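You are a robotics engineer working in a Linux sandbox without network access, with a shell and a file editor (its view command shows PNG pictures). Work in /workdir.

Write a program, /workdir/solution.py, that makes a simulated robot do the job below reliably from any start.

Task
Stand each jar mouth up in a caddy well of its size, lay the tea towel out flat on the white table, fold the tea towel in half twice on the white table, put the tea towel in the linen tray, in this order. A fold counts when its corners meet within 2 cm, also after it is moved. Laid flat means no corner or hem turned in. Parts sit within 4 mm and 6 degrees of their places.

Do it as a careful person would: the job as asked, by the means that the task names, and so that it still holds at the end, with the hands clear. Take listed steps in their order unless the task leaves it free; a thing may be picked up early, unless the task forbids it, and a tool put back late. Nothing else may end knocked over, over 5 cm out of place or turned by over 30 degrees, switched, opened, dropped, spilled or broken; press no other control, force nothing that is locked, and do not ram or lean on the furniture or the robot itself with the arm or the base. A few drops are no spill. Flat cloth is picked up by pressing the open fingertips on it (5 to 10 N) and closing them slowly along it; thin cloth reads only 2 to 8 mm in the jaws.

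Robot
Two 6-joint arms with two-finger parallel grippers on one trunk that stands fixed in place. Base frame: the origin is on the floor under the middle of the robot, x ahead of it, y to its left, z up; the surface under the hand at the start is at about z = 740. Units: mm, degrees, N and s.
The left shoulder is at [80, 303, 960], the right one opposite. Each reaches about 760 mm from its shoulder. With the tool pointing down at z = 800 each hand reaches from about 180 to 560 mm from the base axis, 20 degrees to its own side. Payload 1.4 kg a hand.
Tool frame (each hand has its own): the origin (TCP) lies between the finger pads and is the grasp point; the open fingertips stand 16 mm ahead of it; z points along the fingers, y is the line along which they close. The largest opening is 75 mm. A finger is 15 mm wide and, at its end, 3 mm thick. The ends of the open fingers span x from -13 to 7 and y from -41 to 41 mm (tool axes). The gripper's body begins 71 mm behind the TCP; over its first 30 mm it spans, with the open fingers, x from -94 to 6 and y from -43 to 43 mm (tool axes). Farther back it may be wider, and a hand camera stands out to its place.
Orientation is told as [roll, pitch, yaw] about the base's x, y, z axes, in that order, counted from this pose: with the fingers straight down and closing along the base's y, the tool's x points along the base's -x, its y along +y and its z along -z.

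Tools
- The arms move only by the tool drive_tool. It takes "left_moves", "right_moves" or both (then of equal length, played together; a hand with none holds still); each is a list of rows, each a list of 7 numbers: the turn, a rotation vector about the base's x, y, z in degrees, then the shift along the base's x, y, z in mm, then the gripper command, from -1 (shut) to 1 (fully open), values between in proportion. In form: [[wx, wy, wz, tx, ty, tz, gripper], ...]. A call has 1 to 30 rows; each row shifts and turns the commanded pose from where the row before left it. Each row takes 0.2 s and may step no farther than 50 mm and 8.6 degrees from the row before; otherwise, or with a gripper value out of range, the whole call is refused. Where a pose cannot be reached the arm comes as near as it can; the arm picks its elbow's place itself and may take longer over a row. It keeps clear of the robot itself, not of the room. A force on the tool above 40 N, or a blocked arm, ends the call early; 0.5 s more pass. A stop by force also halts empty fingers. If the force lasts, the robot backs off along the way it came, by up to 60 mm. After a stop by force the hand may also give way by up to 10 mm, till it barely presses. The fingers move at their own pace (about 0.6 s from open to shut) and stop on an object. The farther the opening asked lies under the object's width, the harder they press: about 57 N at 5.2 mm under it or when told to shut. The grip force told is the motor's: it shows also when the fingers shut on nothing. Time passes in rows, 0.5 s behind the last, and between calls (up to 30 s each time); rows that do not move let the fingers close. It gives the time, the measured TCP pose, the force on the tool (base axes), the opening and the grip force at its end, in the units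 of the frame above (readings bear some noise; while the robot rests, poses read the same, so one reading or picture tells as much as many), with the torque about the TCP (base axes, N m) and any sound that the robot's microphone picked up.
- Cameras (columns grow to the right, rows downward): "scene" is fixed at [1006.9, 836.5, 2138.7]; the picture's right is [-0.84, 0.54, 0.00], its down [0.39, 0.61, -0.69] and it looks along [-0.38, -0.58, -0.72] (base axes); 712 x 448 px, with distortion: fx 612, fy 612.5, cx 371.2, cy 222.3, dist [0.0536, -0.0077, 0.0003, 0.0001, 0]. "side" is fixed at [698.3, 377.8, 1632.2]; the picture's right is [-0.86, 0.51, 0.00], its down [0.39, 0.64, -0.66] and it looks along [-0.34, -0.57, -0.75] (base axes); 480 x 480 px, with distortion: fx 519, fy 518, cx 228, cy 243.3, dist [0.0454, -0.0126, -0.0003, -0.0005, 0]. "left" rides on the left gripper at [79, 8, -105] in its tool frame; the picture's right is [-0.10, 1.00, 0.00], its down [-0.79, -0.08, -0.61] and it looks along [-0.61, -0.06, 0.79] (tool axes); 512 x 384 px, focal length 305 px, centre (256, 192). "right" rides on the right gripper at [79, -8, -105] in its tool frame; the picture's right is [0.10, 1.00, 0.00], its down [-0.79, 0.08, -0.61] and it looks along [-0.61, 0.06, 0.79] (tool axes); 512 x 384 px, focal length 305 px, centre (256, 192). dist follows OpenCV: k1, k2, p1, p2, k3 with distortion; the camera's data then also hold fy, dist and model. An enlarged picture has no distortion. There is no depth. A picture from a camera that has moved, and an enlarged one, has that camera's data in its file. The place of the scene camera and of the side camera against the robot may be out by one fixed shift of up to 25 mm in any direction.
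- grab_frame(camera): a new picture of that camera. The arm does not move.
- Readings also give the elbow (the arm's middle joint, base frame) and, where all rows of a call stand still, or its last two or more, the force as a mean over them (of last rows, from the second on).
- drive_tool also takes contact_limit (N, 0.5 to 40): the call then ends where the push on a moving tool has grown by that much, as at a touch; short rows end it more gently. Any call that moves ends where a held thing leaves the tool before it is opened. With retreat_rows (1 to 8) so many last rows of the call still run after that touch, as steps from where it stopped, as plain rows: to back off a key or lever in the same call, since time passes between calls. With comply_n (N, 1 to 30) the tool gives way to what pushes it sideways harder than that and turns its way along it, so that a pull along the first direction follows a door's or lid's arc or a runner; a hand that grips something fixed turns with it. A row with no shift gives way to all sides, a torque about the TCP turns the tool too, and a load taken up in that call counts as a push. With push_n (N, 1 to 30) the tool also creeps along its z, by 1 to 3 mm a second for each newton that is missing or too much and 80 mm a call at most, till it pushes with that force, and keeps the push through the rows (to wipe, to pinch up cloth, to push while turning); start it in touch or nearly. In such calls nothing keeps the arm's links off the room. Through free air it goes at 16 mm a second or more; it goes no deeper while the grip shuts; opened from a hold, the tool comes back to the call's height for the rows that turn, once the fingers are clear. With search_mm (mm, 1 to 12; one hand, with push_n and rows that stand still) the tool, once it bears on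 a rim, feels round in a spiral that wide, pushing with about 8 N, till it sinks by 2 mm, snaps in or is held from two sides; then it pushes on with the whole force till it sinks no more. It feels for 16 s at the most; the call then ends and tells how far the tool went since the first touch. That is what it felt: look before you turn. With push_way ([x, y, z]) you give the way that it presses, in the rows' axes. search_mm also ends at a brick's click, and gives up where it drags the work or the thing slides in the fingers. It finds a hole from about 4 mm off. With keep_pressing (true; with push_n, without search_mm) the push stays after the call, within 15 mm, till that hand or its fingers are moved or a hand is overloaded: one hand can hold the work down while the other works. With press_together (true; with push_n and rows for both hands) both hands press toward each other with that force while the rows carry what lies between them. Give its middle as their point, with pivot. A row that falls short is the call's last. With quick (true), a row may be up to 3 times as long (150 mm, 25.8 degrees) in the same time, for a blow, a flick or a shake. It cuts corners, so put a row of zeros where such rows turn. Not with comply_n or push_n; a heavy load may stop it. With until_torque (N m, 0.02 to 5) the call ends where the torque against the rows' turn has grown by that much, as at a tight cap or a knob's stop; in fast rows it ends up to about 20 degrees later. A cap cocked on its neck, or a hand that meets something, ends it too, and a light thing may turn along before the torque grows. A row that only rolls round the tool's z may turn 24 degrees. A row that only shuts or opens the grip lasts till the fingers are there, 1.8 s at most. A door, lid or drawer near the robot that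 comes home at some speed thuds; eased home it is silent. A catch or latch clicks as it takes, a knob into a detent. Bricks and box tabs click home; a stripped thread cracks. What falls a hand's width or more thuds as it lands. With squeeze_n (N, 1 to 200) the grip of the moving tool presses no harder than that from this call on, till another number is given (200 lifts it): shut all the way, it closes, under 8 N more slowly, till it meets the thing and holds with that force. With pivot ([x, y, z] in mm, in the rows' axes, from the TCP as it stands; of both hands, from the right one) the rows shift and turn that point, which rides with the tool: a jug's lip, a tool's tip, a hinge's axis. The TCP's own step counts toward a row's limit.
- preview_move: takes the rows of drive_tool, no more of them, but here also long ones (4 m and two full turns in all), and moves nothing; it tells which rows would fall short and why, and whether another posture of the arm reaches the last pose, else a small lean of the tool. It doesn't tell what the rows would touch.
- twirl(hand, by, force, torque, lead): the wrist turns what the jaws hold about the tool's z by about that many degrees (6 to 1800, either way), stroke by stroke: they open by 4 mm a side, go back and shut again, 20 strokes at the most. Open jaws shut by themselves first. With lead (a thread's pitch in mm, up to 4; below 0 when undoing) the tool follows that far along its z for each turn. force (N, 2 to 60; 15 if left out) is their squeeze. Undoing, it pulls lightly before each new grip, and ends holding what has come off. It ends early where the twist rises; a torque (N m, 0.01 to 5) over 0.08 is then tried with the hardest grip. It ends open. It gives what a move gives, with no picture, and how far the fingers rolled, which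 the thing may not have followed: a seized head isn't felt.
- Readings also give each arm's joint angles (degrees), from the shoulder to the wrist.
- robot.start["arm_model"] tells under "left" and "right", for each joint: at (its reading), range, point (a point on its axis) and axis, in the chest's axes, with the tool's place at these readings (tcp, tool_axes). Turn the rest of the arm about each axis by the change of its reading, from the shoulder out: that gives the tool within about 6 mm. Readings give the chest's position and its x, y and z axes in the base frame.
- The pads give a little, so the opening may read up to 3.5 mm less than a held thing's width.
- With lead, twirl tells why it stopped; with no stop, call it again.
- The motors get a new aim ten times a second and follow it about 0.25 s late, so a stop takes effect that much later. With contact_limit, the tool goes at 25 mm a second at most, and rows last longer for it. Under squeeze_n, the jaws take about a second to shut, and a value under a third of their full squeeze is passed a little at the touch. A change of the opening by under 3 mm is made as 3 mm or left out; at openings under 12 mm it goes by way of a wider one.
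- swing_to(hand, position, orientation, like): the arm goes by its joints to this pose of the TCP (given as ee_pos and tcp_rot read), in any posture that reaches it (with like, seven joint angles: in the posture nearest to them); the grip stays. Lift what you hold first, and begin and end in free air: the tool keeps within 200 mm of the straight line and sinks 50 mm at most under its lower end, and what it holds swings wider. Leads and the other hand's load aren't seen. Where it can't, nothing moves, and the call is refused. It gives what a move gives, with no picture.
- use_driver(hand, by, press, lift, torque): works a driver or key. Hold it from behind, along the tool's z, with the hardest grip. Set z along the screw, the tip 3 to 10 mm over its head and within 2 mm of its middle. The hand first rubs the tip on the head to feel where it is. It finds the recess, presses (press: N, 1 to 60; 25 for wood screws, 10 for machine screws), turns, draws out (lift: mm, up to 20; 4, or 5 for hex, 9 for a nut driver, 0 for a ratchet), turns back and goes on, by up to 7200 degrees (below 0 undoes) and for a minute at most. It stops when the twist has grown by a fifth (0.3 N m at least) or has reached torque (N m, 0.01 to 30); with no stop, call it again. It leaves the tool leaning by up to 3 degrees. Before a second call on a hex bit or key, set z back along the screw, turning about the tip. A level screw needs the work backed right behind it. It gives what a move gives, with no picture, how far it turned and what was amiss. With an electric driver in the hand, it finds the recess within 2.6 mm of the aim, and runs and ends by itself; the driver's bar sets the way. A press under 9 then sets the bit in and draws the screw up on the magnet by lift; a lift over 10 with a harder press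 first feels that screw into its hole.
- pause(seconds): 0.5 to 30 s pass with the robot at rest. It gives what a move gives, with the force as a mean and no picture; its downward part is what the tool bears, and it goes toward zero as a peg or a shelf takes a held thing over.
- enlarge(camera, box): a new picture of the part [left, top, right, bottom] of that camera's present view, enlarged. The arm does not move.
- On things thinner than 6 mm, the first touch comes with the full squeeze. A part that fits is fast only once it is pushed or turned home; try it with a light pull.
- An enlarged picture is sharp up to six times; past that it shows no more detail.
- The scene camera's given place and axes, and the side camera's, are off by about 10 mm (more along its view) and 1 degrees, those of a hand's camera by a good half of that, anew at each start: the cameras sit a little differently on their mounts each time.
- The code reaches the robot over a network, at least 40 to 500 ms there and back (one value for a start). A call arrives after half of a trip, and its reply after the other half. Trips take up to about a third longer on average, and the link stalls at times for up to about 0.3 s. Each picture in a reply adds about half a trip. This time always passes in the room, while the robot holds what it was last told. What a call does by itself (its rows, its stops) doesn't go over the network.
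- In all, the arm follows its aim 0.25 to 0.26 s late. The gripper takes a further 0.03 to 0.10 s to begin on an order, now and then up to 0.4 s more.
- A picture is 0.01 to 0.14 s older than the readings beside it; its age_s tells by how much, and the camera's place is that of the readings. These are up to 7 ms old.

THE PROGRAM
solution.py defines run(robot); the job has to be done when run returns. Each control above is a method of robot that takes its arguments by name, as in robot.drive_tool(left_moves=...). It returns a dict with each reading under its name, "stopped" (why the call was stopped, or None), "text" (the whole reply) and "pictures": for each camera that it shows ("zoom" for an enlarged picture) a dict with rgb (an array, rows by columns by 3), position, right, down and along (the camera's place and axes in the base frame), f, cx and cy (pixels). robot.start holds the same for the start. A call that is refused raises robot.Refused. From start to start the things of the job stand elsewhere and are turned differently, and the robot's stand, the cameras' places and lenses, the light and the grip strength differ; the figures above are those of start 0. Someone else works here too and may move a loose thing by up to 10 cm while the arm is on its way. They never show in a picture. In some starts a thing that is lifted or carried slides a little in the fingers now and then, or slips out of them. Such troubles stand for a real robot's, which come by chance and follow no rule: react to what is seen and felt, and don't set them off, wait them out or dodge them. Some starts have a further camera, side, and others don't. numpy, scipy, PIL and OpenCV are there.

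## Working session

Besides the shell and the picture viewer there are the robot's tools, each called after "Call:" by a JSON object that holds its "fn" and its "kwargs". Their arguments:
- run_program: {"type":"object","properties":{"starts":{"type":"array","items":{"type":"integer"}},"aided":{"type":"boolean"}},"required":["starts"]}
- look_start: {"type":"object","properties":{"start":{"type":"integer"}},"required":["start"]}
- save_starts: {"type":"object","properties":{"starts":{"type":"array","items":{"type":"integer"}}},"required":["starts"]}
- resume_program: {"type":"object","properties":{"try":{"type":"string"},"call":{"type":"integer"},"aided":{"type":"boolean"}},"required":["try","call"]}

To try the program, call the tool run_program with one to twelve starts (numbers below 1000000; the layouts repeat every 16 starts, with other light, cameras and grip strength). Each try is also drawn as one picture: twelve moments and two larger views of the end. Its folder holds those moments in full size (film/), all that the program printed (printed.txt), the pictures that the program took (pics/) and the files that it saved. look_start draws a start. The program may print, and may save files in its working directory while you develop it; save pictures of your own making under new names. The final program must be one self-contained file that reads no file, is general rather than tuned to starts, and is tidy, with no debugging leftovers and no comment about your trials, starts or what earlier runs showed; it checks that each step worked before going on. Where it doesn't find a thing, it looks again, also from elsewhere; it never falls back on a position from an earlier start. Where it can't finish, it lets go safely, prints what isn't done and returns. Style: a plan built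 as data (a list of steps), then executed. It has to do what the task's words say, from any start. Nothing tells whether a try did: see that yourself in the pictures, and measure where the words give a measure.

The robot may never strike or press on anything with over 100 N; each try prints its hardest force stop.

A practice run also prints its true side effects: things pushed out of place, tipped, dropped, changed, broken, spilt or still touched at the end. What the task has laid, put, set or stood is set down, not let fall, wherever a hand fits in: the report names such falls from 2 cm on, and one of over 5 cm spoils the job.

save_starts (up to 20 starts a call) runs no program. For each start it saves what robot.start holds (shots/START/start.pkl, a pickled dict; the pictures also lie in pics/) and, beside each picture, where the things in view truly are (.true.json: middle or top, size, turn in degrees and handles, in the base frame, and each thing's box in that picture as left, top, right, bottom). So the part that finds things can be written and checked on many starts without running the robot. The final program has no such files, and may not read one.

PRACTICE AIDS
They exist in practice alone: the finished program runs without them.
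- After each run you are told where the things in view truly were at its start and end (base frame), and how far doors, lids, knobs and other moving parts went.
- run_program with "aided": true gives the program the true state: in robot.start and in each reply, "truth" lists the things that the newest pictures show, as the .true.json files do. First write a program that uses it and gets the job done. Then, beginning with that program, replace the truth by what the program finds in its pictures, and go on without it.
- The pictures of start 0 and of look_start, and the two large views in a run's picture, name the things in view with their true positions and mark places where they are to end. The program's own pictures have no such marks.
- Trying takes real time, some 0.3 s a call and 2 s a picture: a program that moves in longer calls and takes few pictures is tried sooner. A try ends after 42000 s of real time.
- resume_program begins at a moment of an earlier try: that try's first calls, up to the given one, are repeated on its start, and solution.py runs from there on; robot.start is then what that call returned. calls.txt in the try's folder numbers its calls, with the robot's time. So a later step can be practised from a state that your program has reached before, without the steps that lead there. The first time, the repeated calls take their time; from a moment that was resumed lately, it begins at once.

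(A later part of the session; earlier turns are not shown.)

```bash
cd /workdir; cat dev/kit5.py; echo ------; cat dev/x_r.py; echo -----; cat dev/t41.py; cat dev/r2.sh
```

```text
class Over(Haul):
    hold,loose,lift,part=5.0,18,3,3
    def press(h,arms,force):
        super().press(arms,force); h.landed={p.arm:at_height(p.arm.tip-p.arm.tip_at(h.paths[p.arm][SUBSTEPS]),0.) for p in h.pulls}
    def gather(h,arms):
        rig,kind,aims,st=h.rig,h.kind,{},h.station
        say('pressed',hands(st))
        for pull in h.pulls:
            arm=pull.arm; line=-at_height(inward_of(pull),0.)
            aims[arm]=arm.aim+np.outer(np.linspace(0.3,1,5),arm.shift_tip(arm.joints,-kind.lead*(1-h.loose/kind.opening)*line)-arm.joints)
        for first in (0,4,4):
            with suppress(Slip):
                if not rig.send({arm:aims[arm][first:] for arm in arms},np.linspace(kind.opening,h.loose,5)[first:]): break
        tell(st,'arch',hands(st))
        goals={arm:arm.shift_tip(arm.joints,h.lift*UP) for arm in arms}
        with suppress(Slip): rig.follow({a:[q] for a,q in goals.items()},rest=2); rig.settle(goals,within=2,tries=2)
        for k in range(3):
            with suppress(Slip):
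                rig.set_jaws(dict.fromkeys(arms,h.hold)); break
        tell(st,'shut',hands(st))
    def carry(h):
        pull,way,st=h.pulls[0],-heading(h.pulls[0].outward[0]),h.station
        top,look,last=(TOP+1)*SUBSTEPS,(TOP+3)*SUBSTEPS,-2*SUBSTEPS-1
        one,two=[p.arm for p in h.pulls]; line=unit(at_height(two.tip-one.tip,0.)); span=norm(one.tip-two.tip)+h.part
        h.paths[two]=h.shifted(two,slice(None),line*(span-h.span(2*SUBSTEPS)))
        h.advance(2*SUBSTEPS,top,speed=.4); tell(st,'top',round(span),round(norm(one.tip-two.tip)))
        h.advance(top,look,speed=.4); miss=h.landed[one]
        goal=pull.track[-1]+h.sight(one,pull.marks[1],26)+miss-2*way*(miss@way)
        shift=at_height(goal-one.tip_at(h.paths[one][last]),0.)
        for arm,path in h.paths.items(): path[look:]=h.shifted(arm,slice(look,None),shift)
        h.advance(look,last,speed=.3); h.rig.settle({a:p[last] for a,p in h.paths.items()},within=2.5,tries=2); tell(st,'laid',hands(st))
    def release(h,opening=50):
        rig=h.rig; shift={p.arm:at_height(inward_of(p),0.)*(opening-p.arm.width)/2 for p in h.pulls}
        with suppress(Slip): rig.follow({a:[h.shifted(a,-2*SUBSTEPS-1,s)] for a,s in shift.items()},speed=.2,opening=opening)
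        tell(h.station,'opened',hands(h.station)); film(h.station,None,[p.arm.name+'!' for p in h.pulls],'open')
        rig.follow({a:a.shift_tip(p[-2*SUBSTEPS:],shift[a]) for a,p in h.paths.items()},speed=.3)
def hands(st): return [(a.name[0],(a.tip-[0,0,740]).round(),round(float(abs(a.pose[1][2,1])/DEG)),round(float(np.arcsin(a.pose[1][2,0])/DEG)),round(a.force[2]),a.width,round(a.grip_force)) for a in st.arms]
def tell(st,label,*a): say(label,*a,*state(st)[:2]); return towel_truth(st,SPY)
def z_track(start,end,way,hang,drop,drag=60,inset=15):
    """end = where the free hem comes to lie"""
    stops=np.array([[drag,hang+20],[drag-20,hang-6],[drag-135,.8*hang],[-168,.67*hang],[-188,.51*hang],[-150,138],[-100,118],[-55,80],[-28,48],[-inset-4,drop]])
    descent=end+np.outer(stops[:,0],way)+np.outer(stops[:,1],UP)
    rise=np.array([[0,0],[0.02,0.12],[0.22,0.45],[0.58,0.8],[1,1]])
    return np.vstack([start+(descent[0]-start)*rise[:,[0,0,1]],descent])
def z_folds(st,corners,closed,kind,s_open,s_closed,end,way,inset=15,pick=np.array([-1,0,0])):
    options=[]
    for side in np.argsort(side_lengths(corners))[:2]:
        a,b=np.roll(corners,-side,0)[:2]; along=unit(b-a)
        if left_of(along)@pick>0: continue
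        s=(s_open,s_closed) if along@closed>0 else (s_closed,s_open)
        grips=np.array([a+s[0]*along,b-s[1]*along])+inset*left_of(along)
        for arms in itertools.permutations(st.arms):
            track=z_track(grips.mean(0),end,way,314-inset,kind.drop,inset=inset)
            pulls,crossing=laying_pulls(arms,grips,(-along,along),along,track,way,norm(grips[1]-grips[0])+25)
            options.append((crossing,pulls[::1 if along@closed>0 else -1],kind,True))
    return options
class Zfold(Haul):
    def carry(h):
        st=h.station; top,look,last=(TOP+1)*SUBSTEPS,(TOP+8)*SUBSTEPS,-2*SUBSTEPS-1; pull=h.pulls[0]; way=unit(at_height(pull.track[-1]-pull.track[-2],0.))
        h.advance(2*SUBSTEPS,top); tell(st,'top',round(norm(st.arms[0].tip-st.arms[1].tip)))
        h.stretch(top,top+SUBSTEPS); tell(st,'taut',round(norm(st.arms[0].tip-st.arms[1].tip)),hands(st))
        film(st,surroundings(np.array([pull.track[TOP],at_height(pull.track[TOP],740.),h.pulls[1].track[TOP]]),70),['scene'],'hang')
        h.advance(top+SUBSTEPS,top+4*SUBSTEPS,speed=.45); tell(st,'back')
        h.advance(top+4*SUBSTEPS,look,speed=.4); c=tell(st,'look'); film(st,None,[p.arm.name+'!' for p in h.pulls],'look')
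        free=c[np.argsort(c[:,2])[:2]]; shift=way*((free@way).max()-h.back-pull.track[-1]@way); say('shift',shift.round())
        for arm,path in h.paths.items(): path[look:]=h.shifted(arm,slice(look,None),shift)
        h.advance(look,last,speed=.3); h.rig.settle({a:p[last] for a,p in h.paths.items()},within=3,tries=1); tell(st,'laid',hands(st))
------
def experiment(robot):
    st=take_over(robot,'/workdir/runs/026_start1/t325.pk'); watch_work(st,False); w=TowelWork(st); lenient(); rig=st.rig; n=variant()
    st.room.towel=table_points(st.room.table)[:,:2]; Zfold.back=22
    tw=w.towel; q=true_box(st,tw); k=replace(DOUBLE_HEM_PINCH,opening=64,lead=32,cant=3.2*DEG,force=6,drop=30,bulk=1,strictness=6,within=3)
    way=np.array([-1.,0,0]); h=best_of(Zfold,st,z_folds(st,q,np.array([0,1.,0]),k,52,30,np.array([340.,5,740]),way))
    cams=[p.arm.name+'!' for p in h.pulls]
    h.approach(tw); h.pinch(); film(st,None,cams,'shut')
    h.carry(); film(st,None,cams[:1],'laid'); h.release(); c=loc(st,way,'free'); film(st,None,cams,'free')
    st.park(); film(st,surroundings(c.mean(0),45),['scene'],'end');  film(st,surroundings(c.mean(0)+[80,90,0],125),['scene'],'end')
-----
"""tips call by call"""
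import sys; from lg import *
import sol; from sol import *
sys.modules['__main__'].__dict__.update({k:v for k,v in sol.__dict__.items() if isinstance(v,type)})
import lg
run,a,b=sys.argv[1],int(sys.argv[2]),int(sys.argv[3])
L=lg.load(run,False)
class Rb: start=L[0][2]
st=pickle.load(open('/workdir/runs/026_start1/t325.pk','rb')) if len(sys.argv)<5 else pickle.load(open(sys.argv[4],'rb'))
st=st[0]
for i,(n,k,r) in enumerate(L):
    if 'left_ee_pos' not in r: continue
    for m in st.arms:
        old=m.read; m.take(r); m.sense=np.where(abs(m.read-old)>0.002,np.sign(m.read-old),m.sense)
    if a<=i<=b:
        t=[t for t in r.get('truth',[]) if t['name']=='tea towel']
        print(i,*[f"{(m.tip-[0,0,740]).round(1)} c{m.pose[1][2,1]/DEG:.1f} {m.force.round().astype(int)} {m.width} {m.grip_force}|" for m in st.arms],np.array(t[0]['own_corners'])[:,:2].astype(int).ravel() if t else '',r['stopped'] or '')
#!/bin/bash
cd /workdir; date; L=$(ls -d runs/*/ | tail -${1:-2}); for d in $L; do echo $d; cat $d/out.txt | dev/c.sh | grep -v "see_towel\|END" | cut -d' ' -f3- | cut -c1-250; done
python3 - $L <<'G'
import sys,cv2,numpy as np
ims=[cv2.imread(d+'film1.png') for d in sys.argv[1:]]; cv2.imwrite('/workdir/view/a.png',np.vstack([i for i in ims if i is not None]))
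G
```

```bash
cd /workdir; cat src/70_towel_see.py src/72_towel_haul.py
```

```text
# -------------------------------------------------------------------------------- seeing the towel

TOWEL_LENGTH, TOWEL_WIDTH, CLOTH_Z = 388.0, 310.0, TABLE_Z + 2
TOWEL_AREA = TOWEL_LENGTH * TOWEL_WIDTH
OUTLINE_STEP = 4.0
CHECK, STRIPE = 39.3, 8.6


def blue_cells(grid, view, shown):
    """Those of the cells shown that are clearly bluer than the white table, with the stripes between them."""
    shade = np.log(grid.map(view, blur(view.rgb, 0.8), CLOTH_Z) + 12)
    tint = shade[..., 2] - shade[..., 0]
    tint -= np.clip(np.percentile(np.append(tint[shown], 0), 25), -0.25, 0.08)
    level = np.clip(0.45 * np.median(np.append(tint[shown & (tint > 0.2)], 1)), 0.14, 0.22)
    blue = cv2.morphologyEx(np.uint8(shown & (tint > level)), cv2.MORPH_OPEN, disc(1))
    return cv2.morphologyEx(blue, cv2.MORPH_CLOSE, disc(7))


def shaded_cells(grid, eye, box, top):
    """The cells of the table that a box covers or hides from an eye."""
    corners = at_height(box.corners, top)
    shadow = eye + (corners - eye) * (eye[2] - TABLE_Z) / max(eye[2] - top, 20)
    hull = cv2.convexHull(grid.to_cells(np.vstack([corners, shadow])).astype(np.int32))
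    return cv2.fillConvexPoly(np.zeros(grid.points.shape[:2], np.uint8), hull, 1) > 0


def thread_directions(colours):
    """The direction of the towel's check in each cell, as a complex number of four times its angle."""
    down, right = np.gradient(blur(np.log(colours[..., 0] + 20), 1.0))
    slope = right + 1j * down
    return slope ** 4 / (abs(slope) ** 3 + 1e-9)


def cloth_and_bare(room, grid, view):
    """The cells in which a view shows the towel, and those in which it shows that the towel is not."""
    shown = grid.shown(view, CLOTH_Z) & ~shaded_cells(grid, view.position, room.caddy, SAFE_HEIGHT)
    blue = blue_cells(grid, view, shown & (room.table.outside(grid.points) < -5))
    return blue, cv2.erode(np.uint8(shown), disc(3)) & (1 - blue)


def side_lengths(corners):
    return norm(np.roll(corners, -1, axis=0) - corners)


def evenly_spaced(ring):
    ring = np.vstack([ring, ring[0]])
    way = np.concatenate([[0], np.cumsum(norm(np.diff(ring, axis=0)))])
    return resample(ring, way, np.arange(0, way[-1] + 1e-6, OUTLINE_STEP))


def with_pale_border(outline, views):
    """The outline of the blue, widened as far as the stripes that cross it go on."""
    def smooth(values, length):
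        return gaussian_filter1d(values, length / OUTLINE_STEP, axis=0, mode="wrap")

    outline, offsets = smooth(outline, 3), np.arange(-5.0, 14)
    normals = left_of(unit(np.roll(outline, 3, axis=0) - np.roll(outline, -3, axis=0)))
    points = at_height(outline[:, None] + offsets[:, None] * normals[:, None], CLOTH_Z)
    echo = np.zeros(points.shape[:2])
    for view in views:
        red = sample(np.where(view.unhidden(), np.log(view.rgb[..., 0] + np.float32(20)), np.nan), view.project(points))
        stripes = red - smooth(red, 10)
        echo += np.where(np.isfinite(stripes).all(axis=1, keepdims=True), stripes * stripes[:, :1], 0)
    echo = smooth(echo, 14)
    border = np.minimum.accumulate(echo > 0.3 * echo[:, :1], axis=1).sum(axis=1) + offsets[0] - 1
    return evenly_spaced(outline + median_filter(np.maximum(border, 0), 21, mode="wrap")[:, None] * normals)


@dataclass
class Hem:
    """A straight stretch of the outline; `flaw` tells by how much it is unlike a whole side of the towel."""
    start: np.ndarray
    end: np.ndarray
    alignment: float
    flaw: float


@dataclass
class Patch:
    """The part of the uppermost cloth round a spot, which counts from a corner along its two hems.

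    The check ends in a pale stripe at those hems that face the way `pale`, and in blue at the others.
    """
    corner: np.ndarray
    hems: np.ndarray
    pale: np.ndarray
    spot: tuple = (26, 26)

    def locate(self, view, reach=15):
        """How well a view shows the check near there (1 at best), and by how much it lies off."""
        steps = np.arange(-48.0 - reach, 49 + reach)
        own = np.stack(np.meshgrid(steps, steps), axis=-1) + self.spot
        is_stripe = -own * np.sign(self.hems @ self.pale) % CHECK < STRIPE
        check = blur(np.where(is_stripe, 0.3, 1).prod(axis=-1) * (own > 0).all(axis=-1), 1.2)
        inner = np.s_[reach:-reach, reach:-reach]
        pixels = view.project(self.corner + own[inner] @ self.hems)
        shown = np.float32(sample(view.unhidden(), pixels, 0) > 0.9)
        if (shown * check[inner]).sum() < 500:
            return 0.0, np.zeros(3)
        shade = np.log(sample(blur(view.rgb, 0.6), pixels, 0) + 12)
        match = np.nan_to_num(cv2.matchTemplate(check, shade[..., 2] - shade[..., 0], cv2.TM_CCOEFF_NORMED, mask=shown), posinf=0)
        return match.max(), (reach - np.array(np.unravel_index(match.argmax(), match.shape))[::-1]) @ self.hems


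class Towel:
    """The towel's outline on the table, anticlockwise: where some view shows it and none shows bare table."""

    def __init__(self, room, views):
        self.room, self.views, self.grid = room, views, Grid(room.table.middle, 560, 2)
        grid = self.grid
        cloth, bare = np.max([cloth_and_bare(room, grid, view) for view in views], axis=0)
        blue = cv2.morphologyEx(cv2.morphologyEx(cloth & (1 - bare), cv2.MORPH_OPEN, disc(1)), cv2.MORPH_CLOSE, disc(7))
        contours, _ = cv2.findContours(blue, cv2.RETR_EXTERNAL, cv2.CHAIN_APPROX_NONE)
        contour = max(contours, key=cv2.contourArea, default=np.zeros((1, 1, 2), np.int32))[::-1, 0]
        self.share_seen = cv2.dilate(bare, disc(5))[contour[:, 1], contour[:, 0]].mean()
        self.outline = with_pale_border(evenly_spaced(at_height(grid.to_room(contour), TABLE_Z)), views)
        self.area = cv2.contourArea(np.float32(self.outline[:, :2]))
        self.mask = cv2.fillPoly(0 * blue, [np.rint(grid.to_cells(self.outline)).astype(np.int32)], 1)
        self.points = at_height(grid.points[self.mask > 0], TABLE_Z)
        self.middle, self.footprint = self.points.mean(axis=0), grid.points[::7, ::7][self.mask[::7, ::7] > 0]

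    def depth(self, points):
        """How far points lie inside the outline."""
        inside = cv2.distanceTransform(self.mask, cv2.DIST_L2, 5)
        return self.grid.cell * sample(inside, self.grid.to_cells(points), 0)

    def has_moved(self, view):
        """Whether a view shows bare table where the towel was, or, if that lay flat, cloth beside it."""
        cloth, bare = cloth_and_bare(self.room, self.grid, view)
        beside = 1 - cv2.dilate(self.mask, disc(14 if self.raggedness < 15 else 60))
        return (bare & cv2.erode(self.mask, disc(11)) | cloth & beside & cv2.dilate(self.mask, disc(40))).sum() > 200

    @property
    def sides(self):
        """The lengths of the sides, in two pairs of a short and a long one."""
        return np.sort(side_lengths(self.corners).reshape(2, 2))

    @property
    def raggedness(self):
        """How far the outline strays from the four-sided figure that fits it."""
        sides = np.linspace(self.corners, np.roll(self.corners, -1, axis=0), 80).reshape(-1, 1, 3)
        distances = norm(sides - self.outline)
        return max(distances.min(axis=0).max(), distances.min(axis=1).max())

    def corner_patches(self, pale, z=CLOTH_Z):
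        sides = np.roll(self.corners, -1, axis=0) - self.corners
        ways = unit(sides - np.roll(sides, 2, axis=0))
        return [Patch(at_height(corner, z), np.array([ways[i], -ways[i - 1]]), pale) for i, corner in enumerate(self.corners)]

    def pale_way(self):
        """The way from the flat towel's middle to the corner at which its two pale hems meet."""
        return max(unit(self.corners - self.middle), key=lambda pale: sum(
            patch.locate(view)[0] for patch in self.corner_patches(pale) for view in self.views))

    def tips(self):
        """The points of the outline that stand out most, the farthest first."""
        tips = []
        for point in self.outline[np.argsort(-norm(self.outline - self.middle))]:
            if all(norm(point - tip) > 110 for tip in tips):
                tips.append(point)
        return tips

    def hems(self):
        """The straight stretches of the outline, with how well each runs along the check."""
        count, spans = len(self.outline), np.arange(int(1.4 * TOWEL_LENGTH / OUTLINE_STEP))
        ahead = self.outline[(np.arange(count)[:, None] + spans) % count] - self.outline[:, None]
        bulge = np.tril(abs(left_of(unit(ahead)) @ np.swapaxes(ahead, 1, 2))).max(axis=2)
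        merit = (norm(ahead) - 3 * bulge) * (bulge < 3 + 0.04 * norm(ahead))
        threads, hems = self.grid.merge(self.views, CLOTH_Z, thread_directions)[self.mask > 0], []
        while merit.max() > 110:
            first, span = np.unravel_index(merit.argmax(), merit.shape)
            start, along, length = self.outline[first], unit(ahead[first, span]), norm(ahead[first, span])
            offset = (np.arange(count)[:, None] - first) % count
            merit[(offset < span - 3) | (offset + spans > count + 3)] = 0
            x, y = (self.points - start) @ along, (self.points - start) @ left_of(along)
            band = threads[(x > 0) & (x < length) & (y > bulge[first, span] + 5) & (y < 70)]
            alignment = (band.sum() * np.exp(-4j * bearing(along))).real / (abs(band).sum() + 1e-9)
            overhang = np.ptp(np.append(x[y < 60], [0, length])) - length
            shortfall = min(abs(length + 8 - side) for side in (TOWEL_WIDTH, TOWEL_LENGTH))
            hems.append(Hem(start, start + length * along, alignment, overhang + shortfall))
        return hems

    @cached_property
    def corners(self):
        """The corners, anticlockwise, of the four-sided figure that fits the outline."""
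        corners = at_height(cv2.boxPoints(cv2.minAreaRect(np.float32(self.outline[:, :2]))), TABLE_Z)
        for _ in range(3):
            normals = left_of(unit(np.roll(corners, -1, axis=0) - corners))
            nearest = abs(self.outline @ normals.T - (corners * normals).sum(axis=1)).argmin(axis=1)
            if np.bincount(nearest, minlength=4).min() < 5:
                break
            lines = np.array([cv2.fitLine(np.float32(self.outline[nearest == side, :2]), cv2.DIST_HUBER, 0, 0.01, 0.01)
                              for side in range(4)])[..., 0]
            lines = np.cross(at_height(lines[:, 2:], 1.0), at_height(lines, 0.0))
            crossings = np.cross(np.roll(lines, 1, axis=0), lines)
            if abs(crossings[:, 2]).min() < 0.7:
                break
            corners = at_height(crossings / crossings[:, 2:], TABLE_Z)
        return corners


def see_towel(station, near=None):
    """Looks for the towel around some points, and all over the table if it is not wholly there."""
    room, views = station.room, []
    for attempt in range(4):
        points = table_points(room.table, 45)
        if near is not None:
            points = points[norm(points[:, None, :2] - near[:, :2]).min(axis=1) < 70]
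        views += station.overlook(station.arms, points)
        if attempt == 1:
            station.park(showing=points)
        if attempt < 2:
            views += station.watch(surroundings(points, 40))
        towel = Towel(room, views)
        near = towel.footprint if towel.area > 0.1 * TOWEL_AREA else None
        if near is not None and towel.share_seen > 0.98 - 0.15 * attempt:
            room.towel = near
            return towel
    raise Trouble("the tea towel is not in sight")


# ------------------------------------------------------------------------------- hauling the towel

HOVER, NEAR, LOOSE_HOLD = 70.0, 20.0, 20.0
HAND_ANGLES = [np.array([0, 180]) * DEG, np.arange(-75, 76, 15) * DEG,
               np.arange(-70, 91, 10) * DEG, np.arange(-60, 61, 15) * DEG]
SUBSTEPS, TOP = 6, 4


@dataclass
class Pinch:
    """How the fingers take up cloth and put it down.

    They come down this far open, with their middle `lead` outward of the point at which they meet,
    press with `force`, the outer finger lower by the angle `cant`, and stay open by `bulk` at least
    when they have caught enough.
    `strictness` tells how much the direction in which they close matters, `within` how much the
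    place does. They draw the cloth over the table by `drag` and let go at the height `drop`, the inner
    finger lower by the angle `tilt`.
    """
    opening: float
    lead: float
    strictness: float
    within: float
    drop: float
    drag: float = 70.0
    force: float = 4.0
    bulk: float = 1.4
    cant: float = 0.0
    tilt: float = 0.0
    lean: float = 0.0


# A light pinch with both fingers on the cloth takes the top layer alone.
CORNER_PINCH = Pinch(opening=50, lead=25, strictness=3, within=6, drop=28)
TIP_PINCH = Pinch(opening=54, lead=27, strictness=0.5, within=10, drop=28)
PEELING_PINCH = Pinch(opening=42, lead=0, strictness=3, within=4, drop=25)
MIDDLE_PINCH = Pinch(opening=42, lead=0, strictness=6, within=2.5, drop=13, drag=120, force=7)
DOUBLE_HEM_PINCH = Pinch(opening=64, lead=32, strictness=12, within=2.5, drop=15, force=6, bulk=2, cant=4.5 * DEG)
RESTING_TOUCH = Pinch(opening=14, lead=0, strictness=0.1, within=15, drop=0, force=2)
TOWING_PINCH = Pinch(opening=54, lead=27, strictness=6, within=4, drop=16, force=8, bulk=3)


@dataclass
class Pull:
    """What one hand does with the towel.

    The fingers meet at the first point of the track, let go at its last point and then move on by
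    `sweep`. `outward` is the heading of the line of the fingers that is wanted at each point.
    `marks` are the patches of cloth by which the hand's camera checks the first and the last point.
    """
    arm: Arm
    track: np.ndarray
    outward: np.ndarray
    sweep: np.ndarray
    marks: tuple = ()


def canted_attitude(yaw, lean, cant):
    return turn_about(2, yaw) @ turn_about(0, cant) @ attitude(0, lean)


def cheapest_sequence(costs, axes, weight):
    """The cheapest way through one grid of costs after the other; steps cost their square.

    It never moves along the first axis. Returns the cost and the values of the axes on the way.
    """
    totals = [costs[0]]
    for cost in costs[1:]:
        total = totals[-1]
        for index, axis in enumerate(axes[1:], 1):
            steps = weight * (axis[:, None] - axis) ** 2
            total = np.moveaxis((np.moveaxis(total, index, -1)[..., None] + steps).min(axis=-2), -1, index)
        totals.append(total + cost)
    grid = np.stack(np.meshgrid(*axes, indexing="ij"), axis=-1).reshape(-1, len(axes))
    way = [grid[totals[-1].argmin()]]
    for total in totals[-2::-1]:
        steps = np.where(grid[:, 0] == way[0][0], weight * norm(grid - way[0]) ** 2, np.inf)
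        way.insert(0, grid[(total.ravel() + steps).argmin()])
    return totals[-1].min(), np.array(way)


class Haul:
    """One or two hands pinch the towel, take it along their tracks and let go of it."""

    def __init__(self, station, pulls, kind, stretching=False):
        self.kind = kind
        self.station, self.rig, self.room, self.stretching = station, station.rig, station.room, stretching
        self.pulls, self.paths, costs = pulls, {}, {}
        for pull in pulls * len(pulls):
            costs[pull.arm], self.paths[pull.arm] = self.steer(pull)
            self.cost = sum(costs.values())
            if self.cost > 1e3 or len(self.paths) == len(pulls) and self.mutual_gap > 20:
                return
        self.cost += 1e3 * (self.mutual_gap < 8)

    @property
    def mutual_gap(self):
        if len(self.paths) < 2:
            return np.inf
        (arm, path), (other, other_path) = self.paths.items()
        return gap_between(arm, path, other, other_path, (self.kind.opening,) * 2).min()

    def steer(self, pull):
        """The cost and the joint path of the best attitudes of a hand along its track."""
        arm, other, kind = pull.arm, self.rig.other(pull.arm), self.kind
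        spot, beyond = pull.track[0] + kind.lead * heading(pull.outward[0]), pull.track[-1] + pull.sweep
        tips = np.vstack([spot + HOVER * UP, spot, pull.track[1:], beyond, beyond + HOVER * UP])
        yaws = np.pad(pull.outward, (1, 2), mode="edge") + np.pi / 2
        flip, twist, lean, cant = np.meshgrid(*HAND_ANGLES, indexing="ij")
        costs = []
        for index, (tip, yaw) in enumerate(zip(tips, yaws)):
            joints = arm.reach_tip(tip, canted_attitude(yaw + flip + twist, lean, cant + kind.cant * np.cos(flip)))
            margin = 6 + 2 * arm.slack(joints) / DEG
            usable = (margin > 6) & ((index != 1) | (cant == 0))
            for opening in np.linspace(kind.opening, 0, 4 if index == 1 else 1):
                margin[usable] = np.minimum(margin[usable], self.room.clearance(arm, joints[usable], opening) - 4)
            usable &= margin > 0
            if not usable.any():
                return np.inf, None
            if other in self.paths:
                gaps = gap_between(arm, joints[usable], other, self.paths[other][index * SUBSTEPS], (self.kind.opening,) * 2)
                margin[usable] = np.minimum(margin[usable], np.maximum(gaps - 14, (gaps - 14) / 6))
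            at_rest = index in (1, len(tips) - 3)
            askew = cant + np.cos(flip) * kind.tilt * np.clip((index - TOP) / (len(tips) - 3 - TOP), 0, 1) if kind.tilt else cant
            posture = (kind.strictness * twist ** 2 + (4 if kind.tilt else 1) * askew ** 2 + (4 if kind.lean else 0.3) * (lean - kind.lean) ** 2) * (3 if at_rest else 0.3)
            costs.append(np.where(usable, 3 * np.exp(-np.maximum(margin, -20) / 7) + posture, 1e4))
        cost, angles = cheapest_sequence(costs, HAND_ANGLES, 2.0)
        angles[:, 3] += kind.cant * np.cos(angles[:, 0])
        angles[:, 0] += yaws
        stations = np.arange(len(tips)) * SUBSTEPS
        tips, angles = (resample(values, stations, np.arange(stations[-1] + 1)) for values in (tips, angles))
        path = arm.reach_tip(tips, canted_attitude(angles[:, :2].sum(axis=1), angles[:, 2], angles[:, 3]))
        is_sound = (arm.slack(path).min() > -2.5 * DEG and abs(np.diff(path, axis=0)).max() < 20 * DEG
                    and self.room.clearance(arm, path, kind.opening).min() > 2)
        return cost + 1e3 * (not is_sound), path

    def shifted(self, arm, index, shift):
        """An arm's posture at a point or part of its path, with the hand shifted."""
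        return arm.shift_tip(self.paths[arm][index], shift)

    @property
    def turn(self):
        """The angle by which the haul turns the towel."""
        if len(self.pulls) == 1:
            return self.pulls[0].outward[-1] - self.pulls[0].outward[0]
        line = bearing(self.pulls[0].track - self.pulls[1].track)
        return line[-1] - line[0]

    def sight(self, arm, mark, reach=15):
        """How far a patch of cloth lies from its expected place, as far as a hand's camera can tell."""
        match, shift = mark.locate(self.station.look(self.station.cameras[arm.name]), reach)
        return shift * (match > 0.6)

    def approach(self, towel):
        station = self.station
        station.park(*[arm for arm in station.arms if arm not in self.paths] or [self.pulls[1].arm])
        for arm, path in self.paths.items():
            arm.opening = self.kind.opening
            station.travel(arm, path[0], rest=2)
        if any(map(towel.has_moved, station.watch(surroundings(towel.outline, 60)))):
            raise Trouble("the tea towel has been moved")
        for pull in self.pulls:
            if pull.marks:
                self.paths[pull.arm] = self.shifted(pull.arm, slice(None), self.sight(pull.arm, pull.marks[0]))

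    def press(self, arms, force):
        """Presses open fingertips on their spots; those that come down beside them try again."""
        shifts = {arm: np.zeros(3) for arm in arms}
        for attempt in range(4):
            self.rig.follow({arm: straight(arm, arm.joints, self.shifted(arm, SUBSTEPS, shift + NEAR * UP))
                             for arm, shift in shifts.items()}, speed=0.4, rest=0)
            self.rig.follow({arm: [self.shifted(arm, SUBSTEPS, shift - 3 * UP)] for arm, shift in shifts.items()},
                            speed=0.15, press=force, rest=2)
            misses = {arm: at_height(arm.tip - arm.tip_at(self.paths[arm][SUBSTEPS]), 0.0) for arm in shifts}
            shifts = {arm: shifts[arm] - 0.8 * miss for arm, miss in misses.items() if norm(miss) > self.kind.within + attempt}
            if not shifts:
                return

    def gather(self, arms):
        """Closes pressed fingers slowly along the cloth, keeping up the push, and lifts them a little."""
        rig, kind, aims = self.rig, self.kind, {}
        for pull in self.pulls:
            arm, (_, tool) = pull.arm, pull.arm.pose
            line = at_height(tool[:, 1], 0.0) * (tool[:, 1] @ heading(pull.outward[0]))
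            canted = arm.reach_tip(arm.tip, tilted(0.6 * kind.cant * line) @ tool)
            inward = arm.shift_tip(canted, -kind.lead * line) - arm.joints
            aims[arm] = arm.aim + np.outer(np.linspace(0.3, 1, 5), inward)
        with suppress(Slip):
            rig.send({arm: aims[arm] for arm in arms}, np.linspace(kind.opening, LOOSE_HOLD, 5))
        for opening in (LOOSE_HOLD, 0.0):
            for _ in range(3):
                with suppress(Slip):
                    rig.send({arm: aims[arm][[-1, -1]] for arm in arms}, [opening] * 2)
                    break
        with suppress(Slip):
            rig.follow({arm: [arm.shift_tip(arm.joints, 10 * UP)] for arm in arms}, rest=2)

    def pinch(self):
        """Takes up the cloth, trying again and harder where the fingers catch too little."""
        rig, arms, kind = self.rig, list(self.paths), self.kind
        for attempt in range(4):
            self.press(arms, kind.force + 1.5 * attempt)
            self.gather(arms)
            arms = [arm for arm in arms if arm.width < kind.bulk]
            if not arms:
                return
            rig.follow({arm: [self.shifted(arm, SUBSTEPS, NEAR * UP)] for arm in arms}, speed=0.3)
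            rig.set_jaws(dict.fromkeys(arms, kind.opening))
        raise Trouble("the fingers do not catch the towel")

    def advance(self, first, last, speed=0.6):
        """Follows a part of the paths; cloth that slips from one hand in the air is still laid down by the other."""
        parts = {arm: path[first:last + 1] for arm, path in self.paths.items()}
        try:
            self.rig.follow(parts, speed, rest=2)
        except Slip:
            reached = first + sum(norm(part - arm.joints) for arm, part in parts.items()).argmin()
            if reached < 2.5 * SUBSTEPS:
                raise
            self.advance(reached, last, speed)

    def span(self, index):
        return norm(np.subtract(*(arm.tip_at(path[index]) for arm, path in self.paths.items())))

    def stretch(self, first, last):
        """Parts the hands along their paths till the cloth holds them back, and keeps them that far apart."""
        one, two = self.paths
        steps = int(np.clip(np.ceil((self.span(last) - self.span(first)) / 35), 1, last - first))
        for index in np.linspace(first, last, steps + 1)[1:].round().astype(int):
            self.advance(index, index, speed=0.3)
            if self.span(index) - norm(one.tip - two.tip) > 22:
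                break
        inward = unit(two.tip - one.tip) * max(self.span(last) - norm(one.tip - two.tip), 0) / 2
        for arm, shift in ((one, inward), (two, -inward)):
            self.paths[arm][last:] = self.shifted(arm, slice(last, None), shift)

    def carry(self):
        first, top, last = 2 * SUBSTEPS, (TOP + 1) * SUBSTEPS, -2 * SUBSTEPS - 1
        if self.stretching:
            self.advance(first, top)
            first = top + SUBSTEPS
            self.stretch(top, first)
        self.advance(first, last)
        self.rig.settle({arm: path[last] for arm, path in self.paths.items()}, within=6, tries=1)

    def release(self, opening=None):
        self.rig.set_jaws(dict.fromkeys(self.paths, opening or self.kind.opening))
        self.rig.follow({arm: path[-2 * SUBSTEPS:] for arm, path in self.paths.items()}, speed=0.35)

    def run(self, towel):
        self.approach(towel)
        self.pinch()
        self.carry()
        self.release()


class Turnover(Haul):
    """Lays one end of the towel on the other. The first hand has the open corner and sets the place."""

    def press(self, arms, force):
        super().press(arms, force)
        arm = self.pulls[0].arm
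        if arm in arms:
            self.miss = at_height(arm.tip - arm.tip_at(self.paths[arm][SUBSTEPS]), 0.0)

    def carry(self):
        pull, way = self.pulls[0], -heading(self.pulls[0].outward[0])
        top, look, last = (TOP + 1) * SUBSTEPS, (TOP + 3) * SUBSTEPS, -2 * SUBSTEPS - 1
        self.advance(2 * SUBSTEPS, top, speed=0.4)
        self.stretch(top, top + SUBSTEPS)
        self.advance(top + SUBSTEPS, look, speed=0.4)
        goal = pull.track[-1] + self.sight(pull.arm, pull.marks[1], 26) + self.miss - 2 * way * (self.miss @ way)
        shift = at_height(goal - pull.arm.tip_at(self.paths[pull.arm][last]), 0.0)
        for arm, path in self.paths.items():
            path[look:] = self.shifted(arm, slice(look, None), shift)
        self.advance(look, last, speed=0.3)
        self.rig.settle({pull.arm: self.paths[pull.arm][last]}, within=2.5, tries=2)

    def release(self):
        """The fingers open only a little, so that they comb the gathered hem forward as they leave."""
        super().release(opening=24.0)


class Slide(Haul):
    """Fingertips that rest on the towel move all its layers over the table together."""

    def run(self, towel):
        self.approach(towel)
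        self.press(list(self.paths), self.kind.force)
        self.rig.follow({arm: path[SUBSTEPS:-2 * SUBSTEPS] for arm, path in self.paths.items()},
                        speed=0.4, press=self.kind.force, rest=2, sliding=True)
        self.rig.follow({arm: arm.shift_tip(np.tile(arm.joints, (3, 1)), np.outer([15, 40, HOVER], UP)) for arm in self.paths}, speed=0.4)


def best_haul(station, options, enough=3):
    """The best of the first few options that the arms can carry out; each is a cost and what makes a haul."""
    found = []
    for cost, pulls, kind, *rest in sorted(options, key=lambda option: option[0]):
        haul = (Slide if kind is RESTING_TOUCH else Turnover if kind is DOUBLE_HEM_PINCH else Haul)(station, pulls, kind, *rest)
        if haul.cost < 1e3:
            found.append((cost + haul.cost, haul))
        if len(found) == enough:
            break
    return min(found, key=lambda option: option[0], default=(0, None))[1]
```

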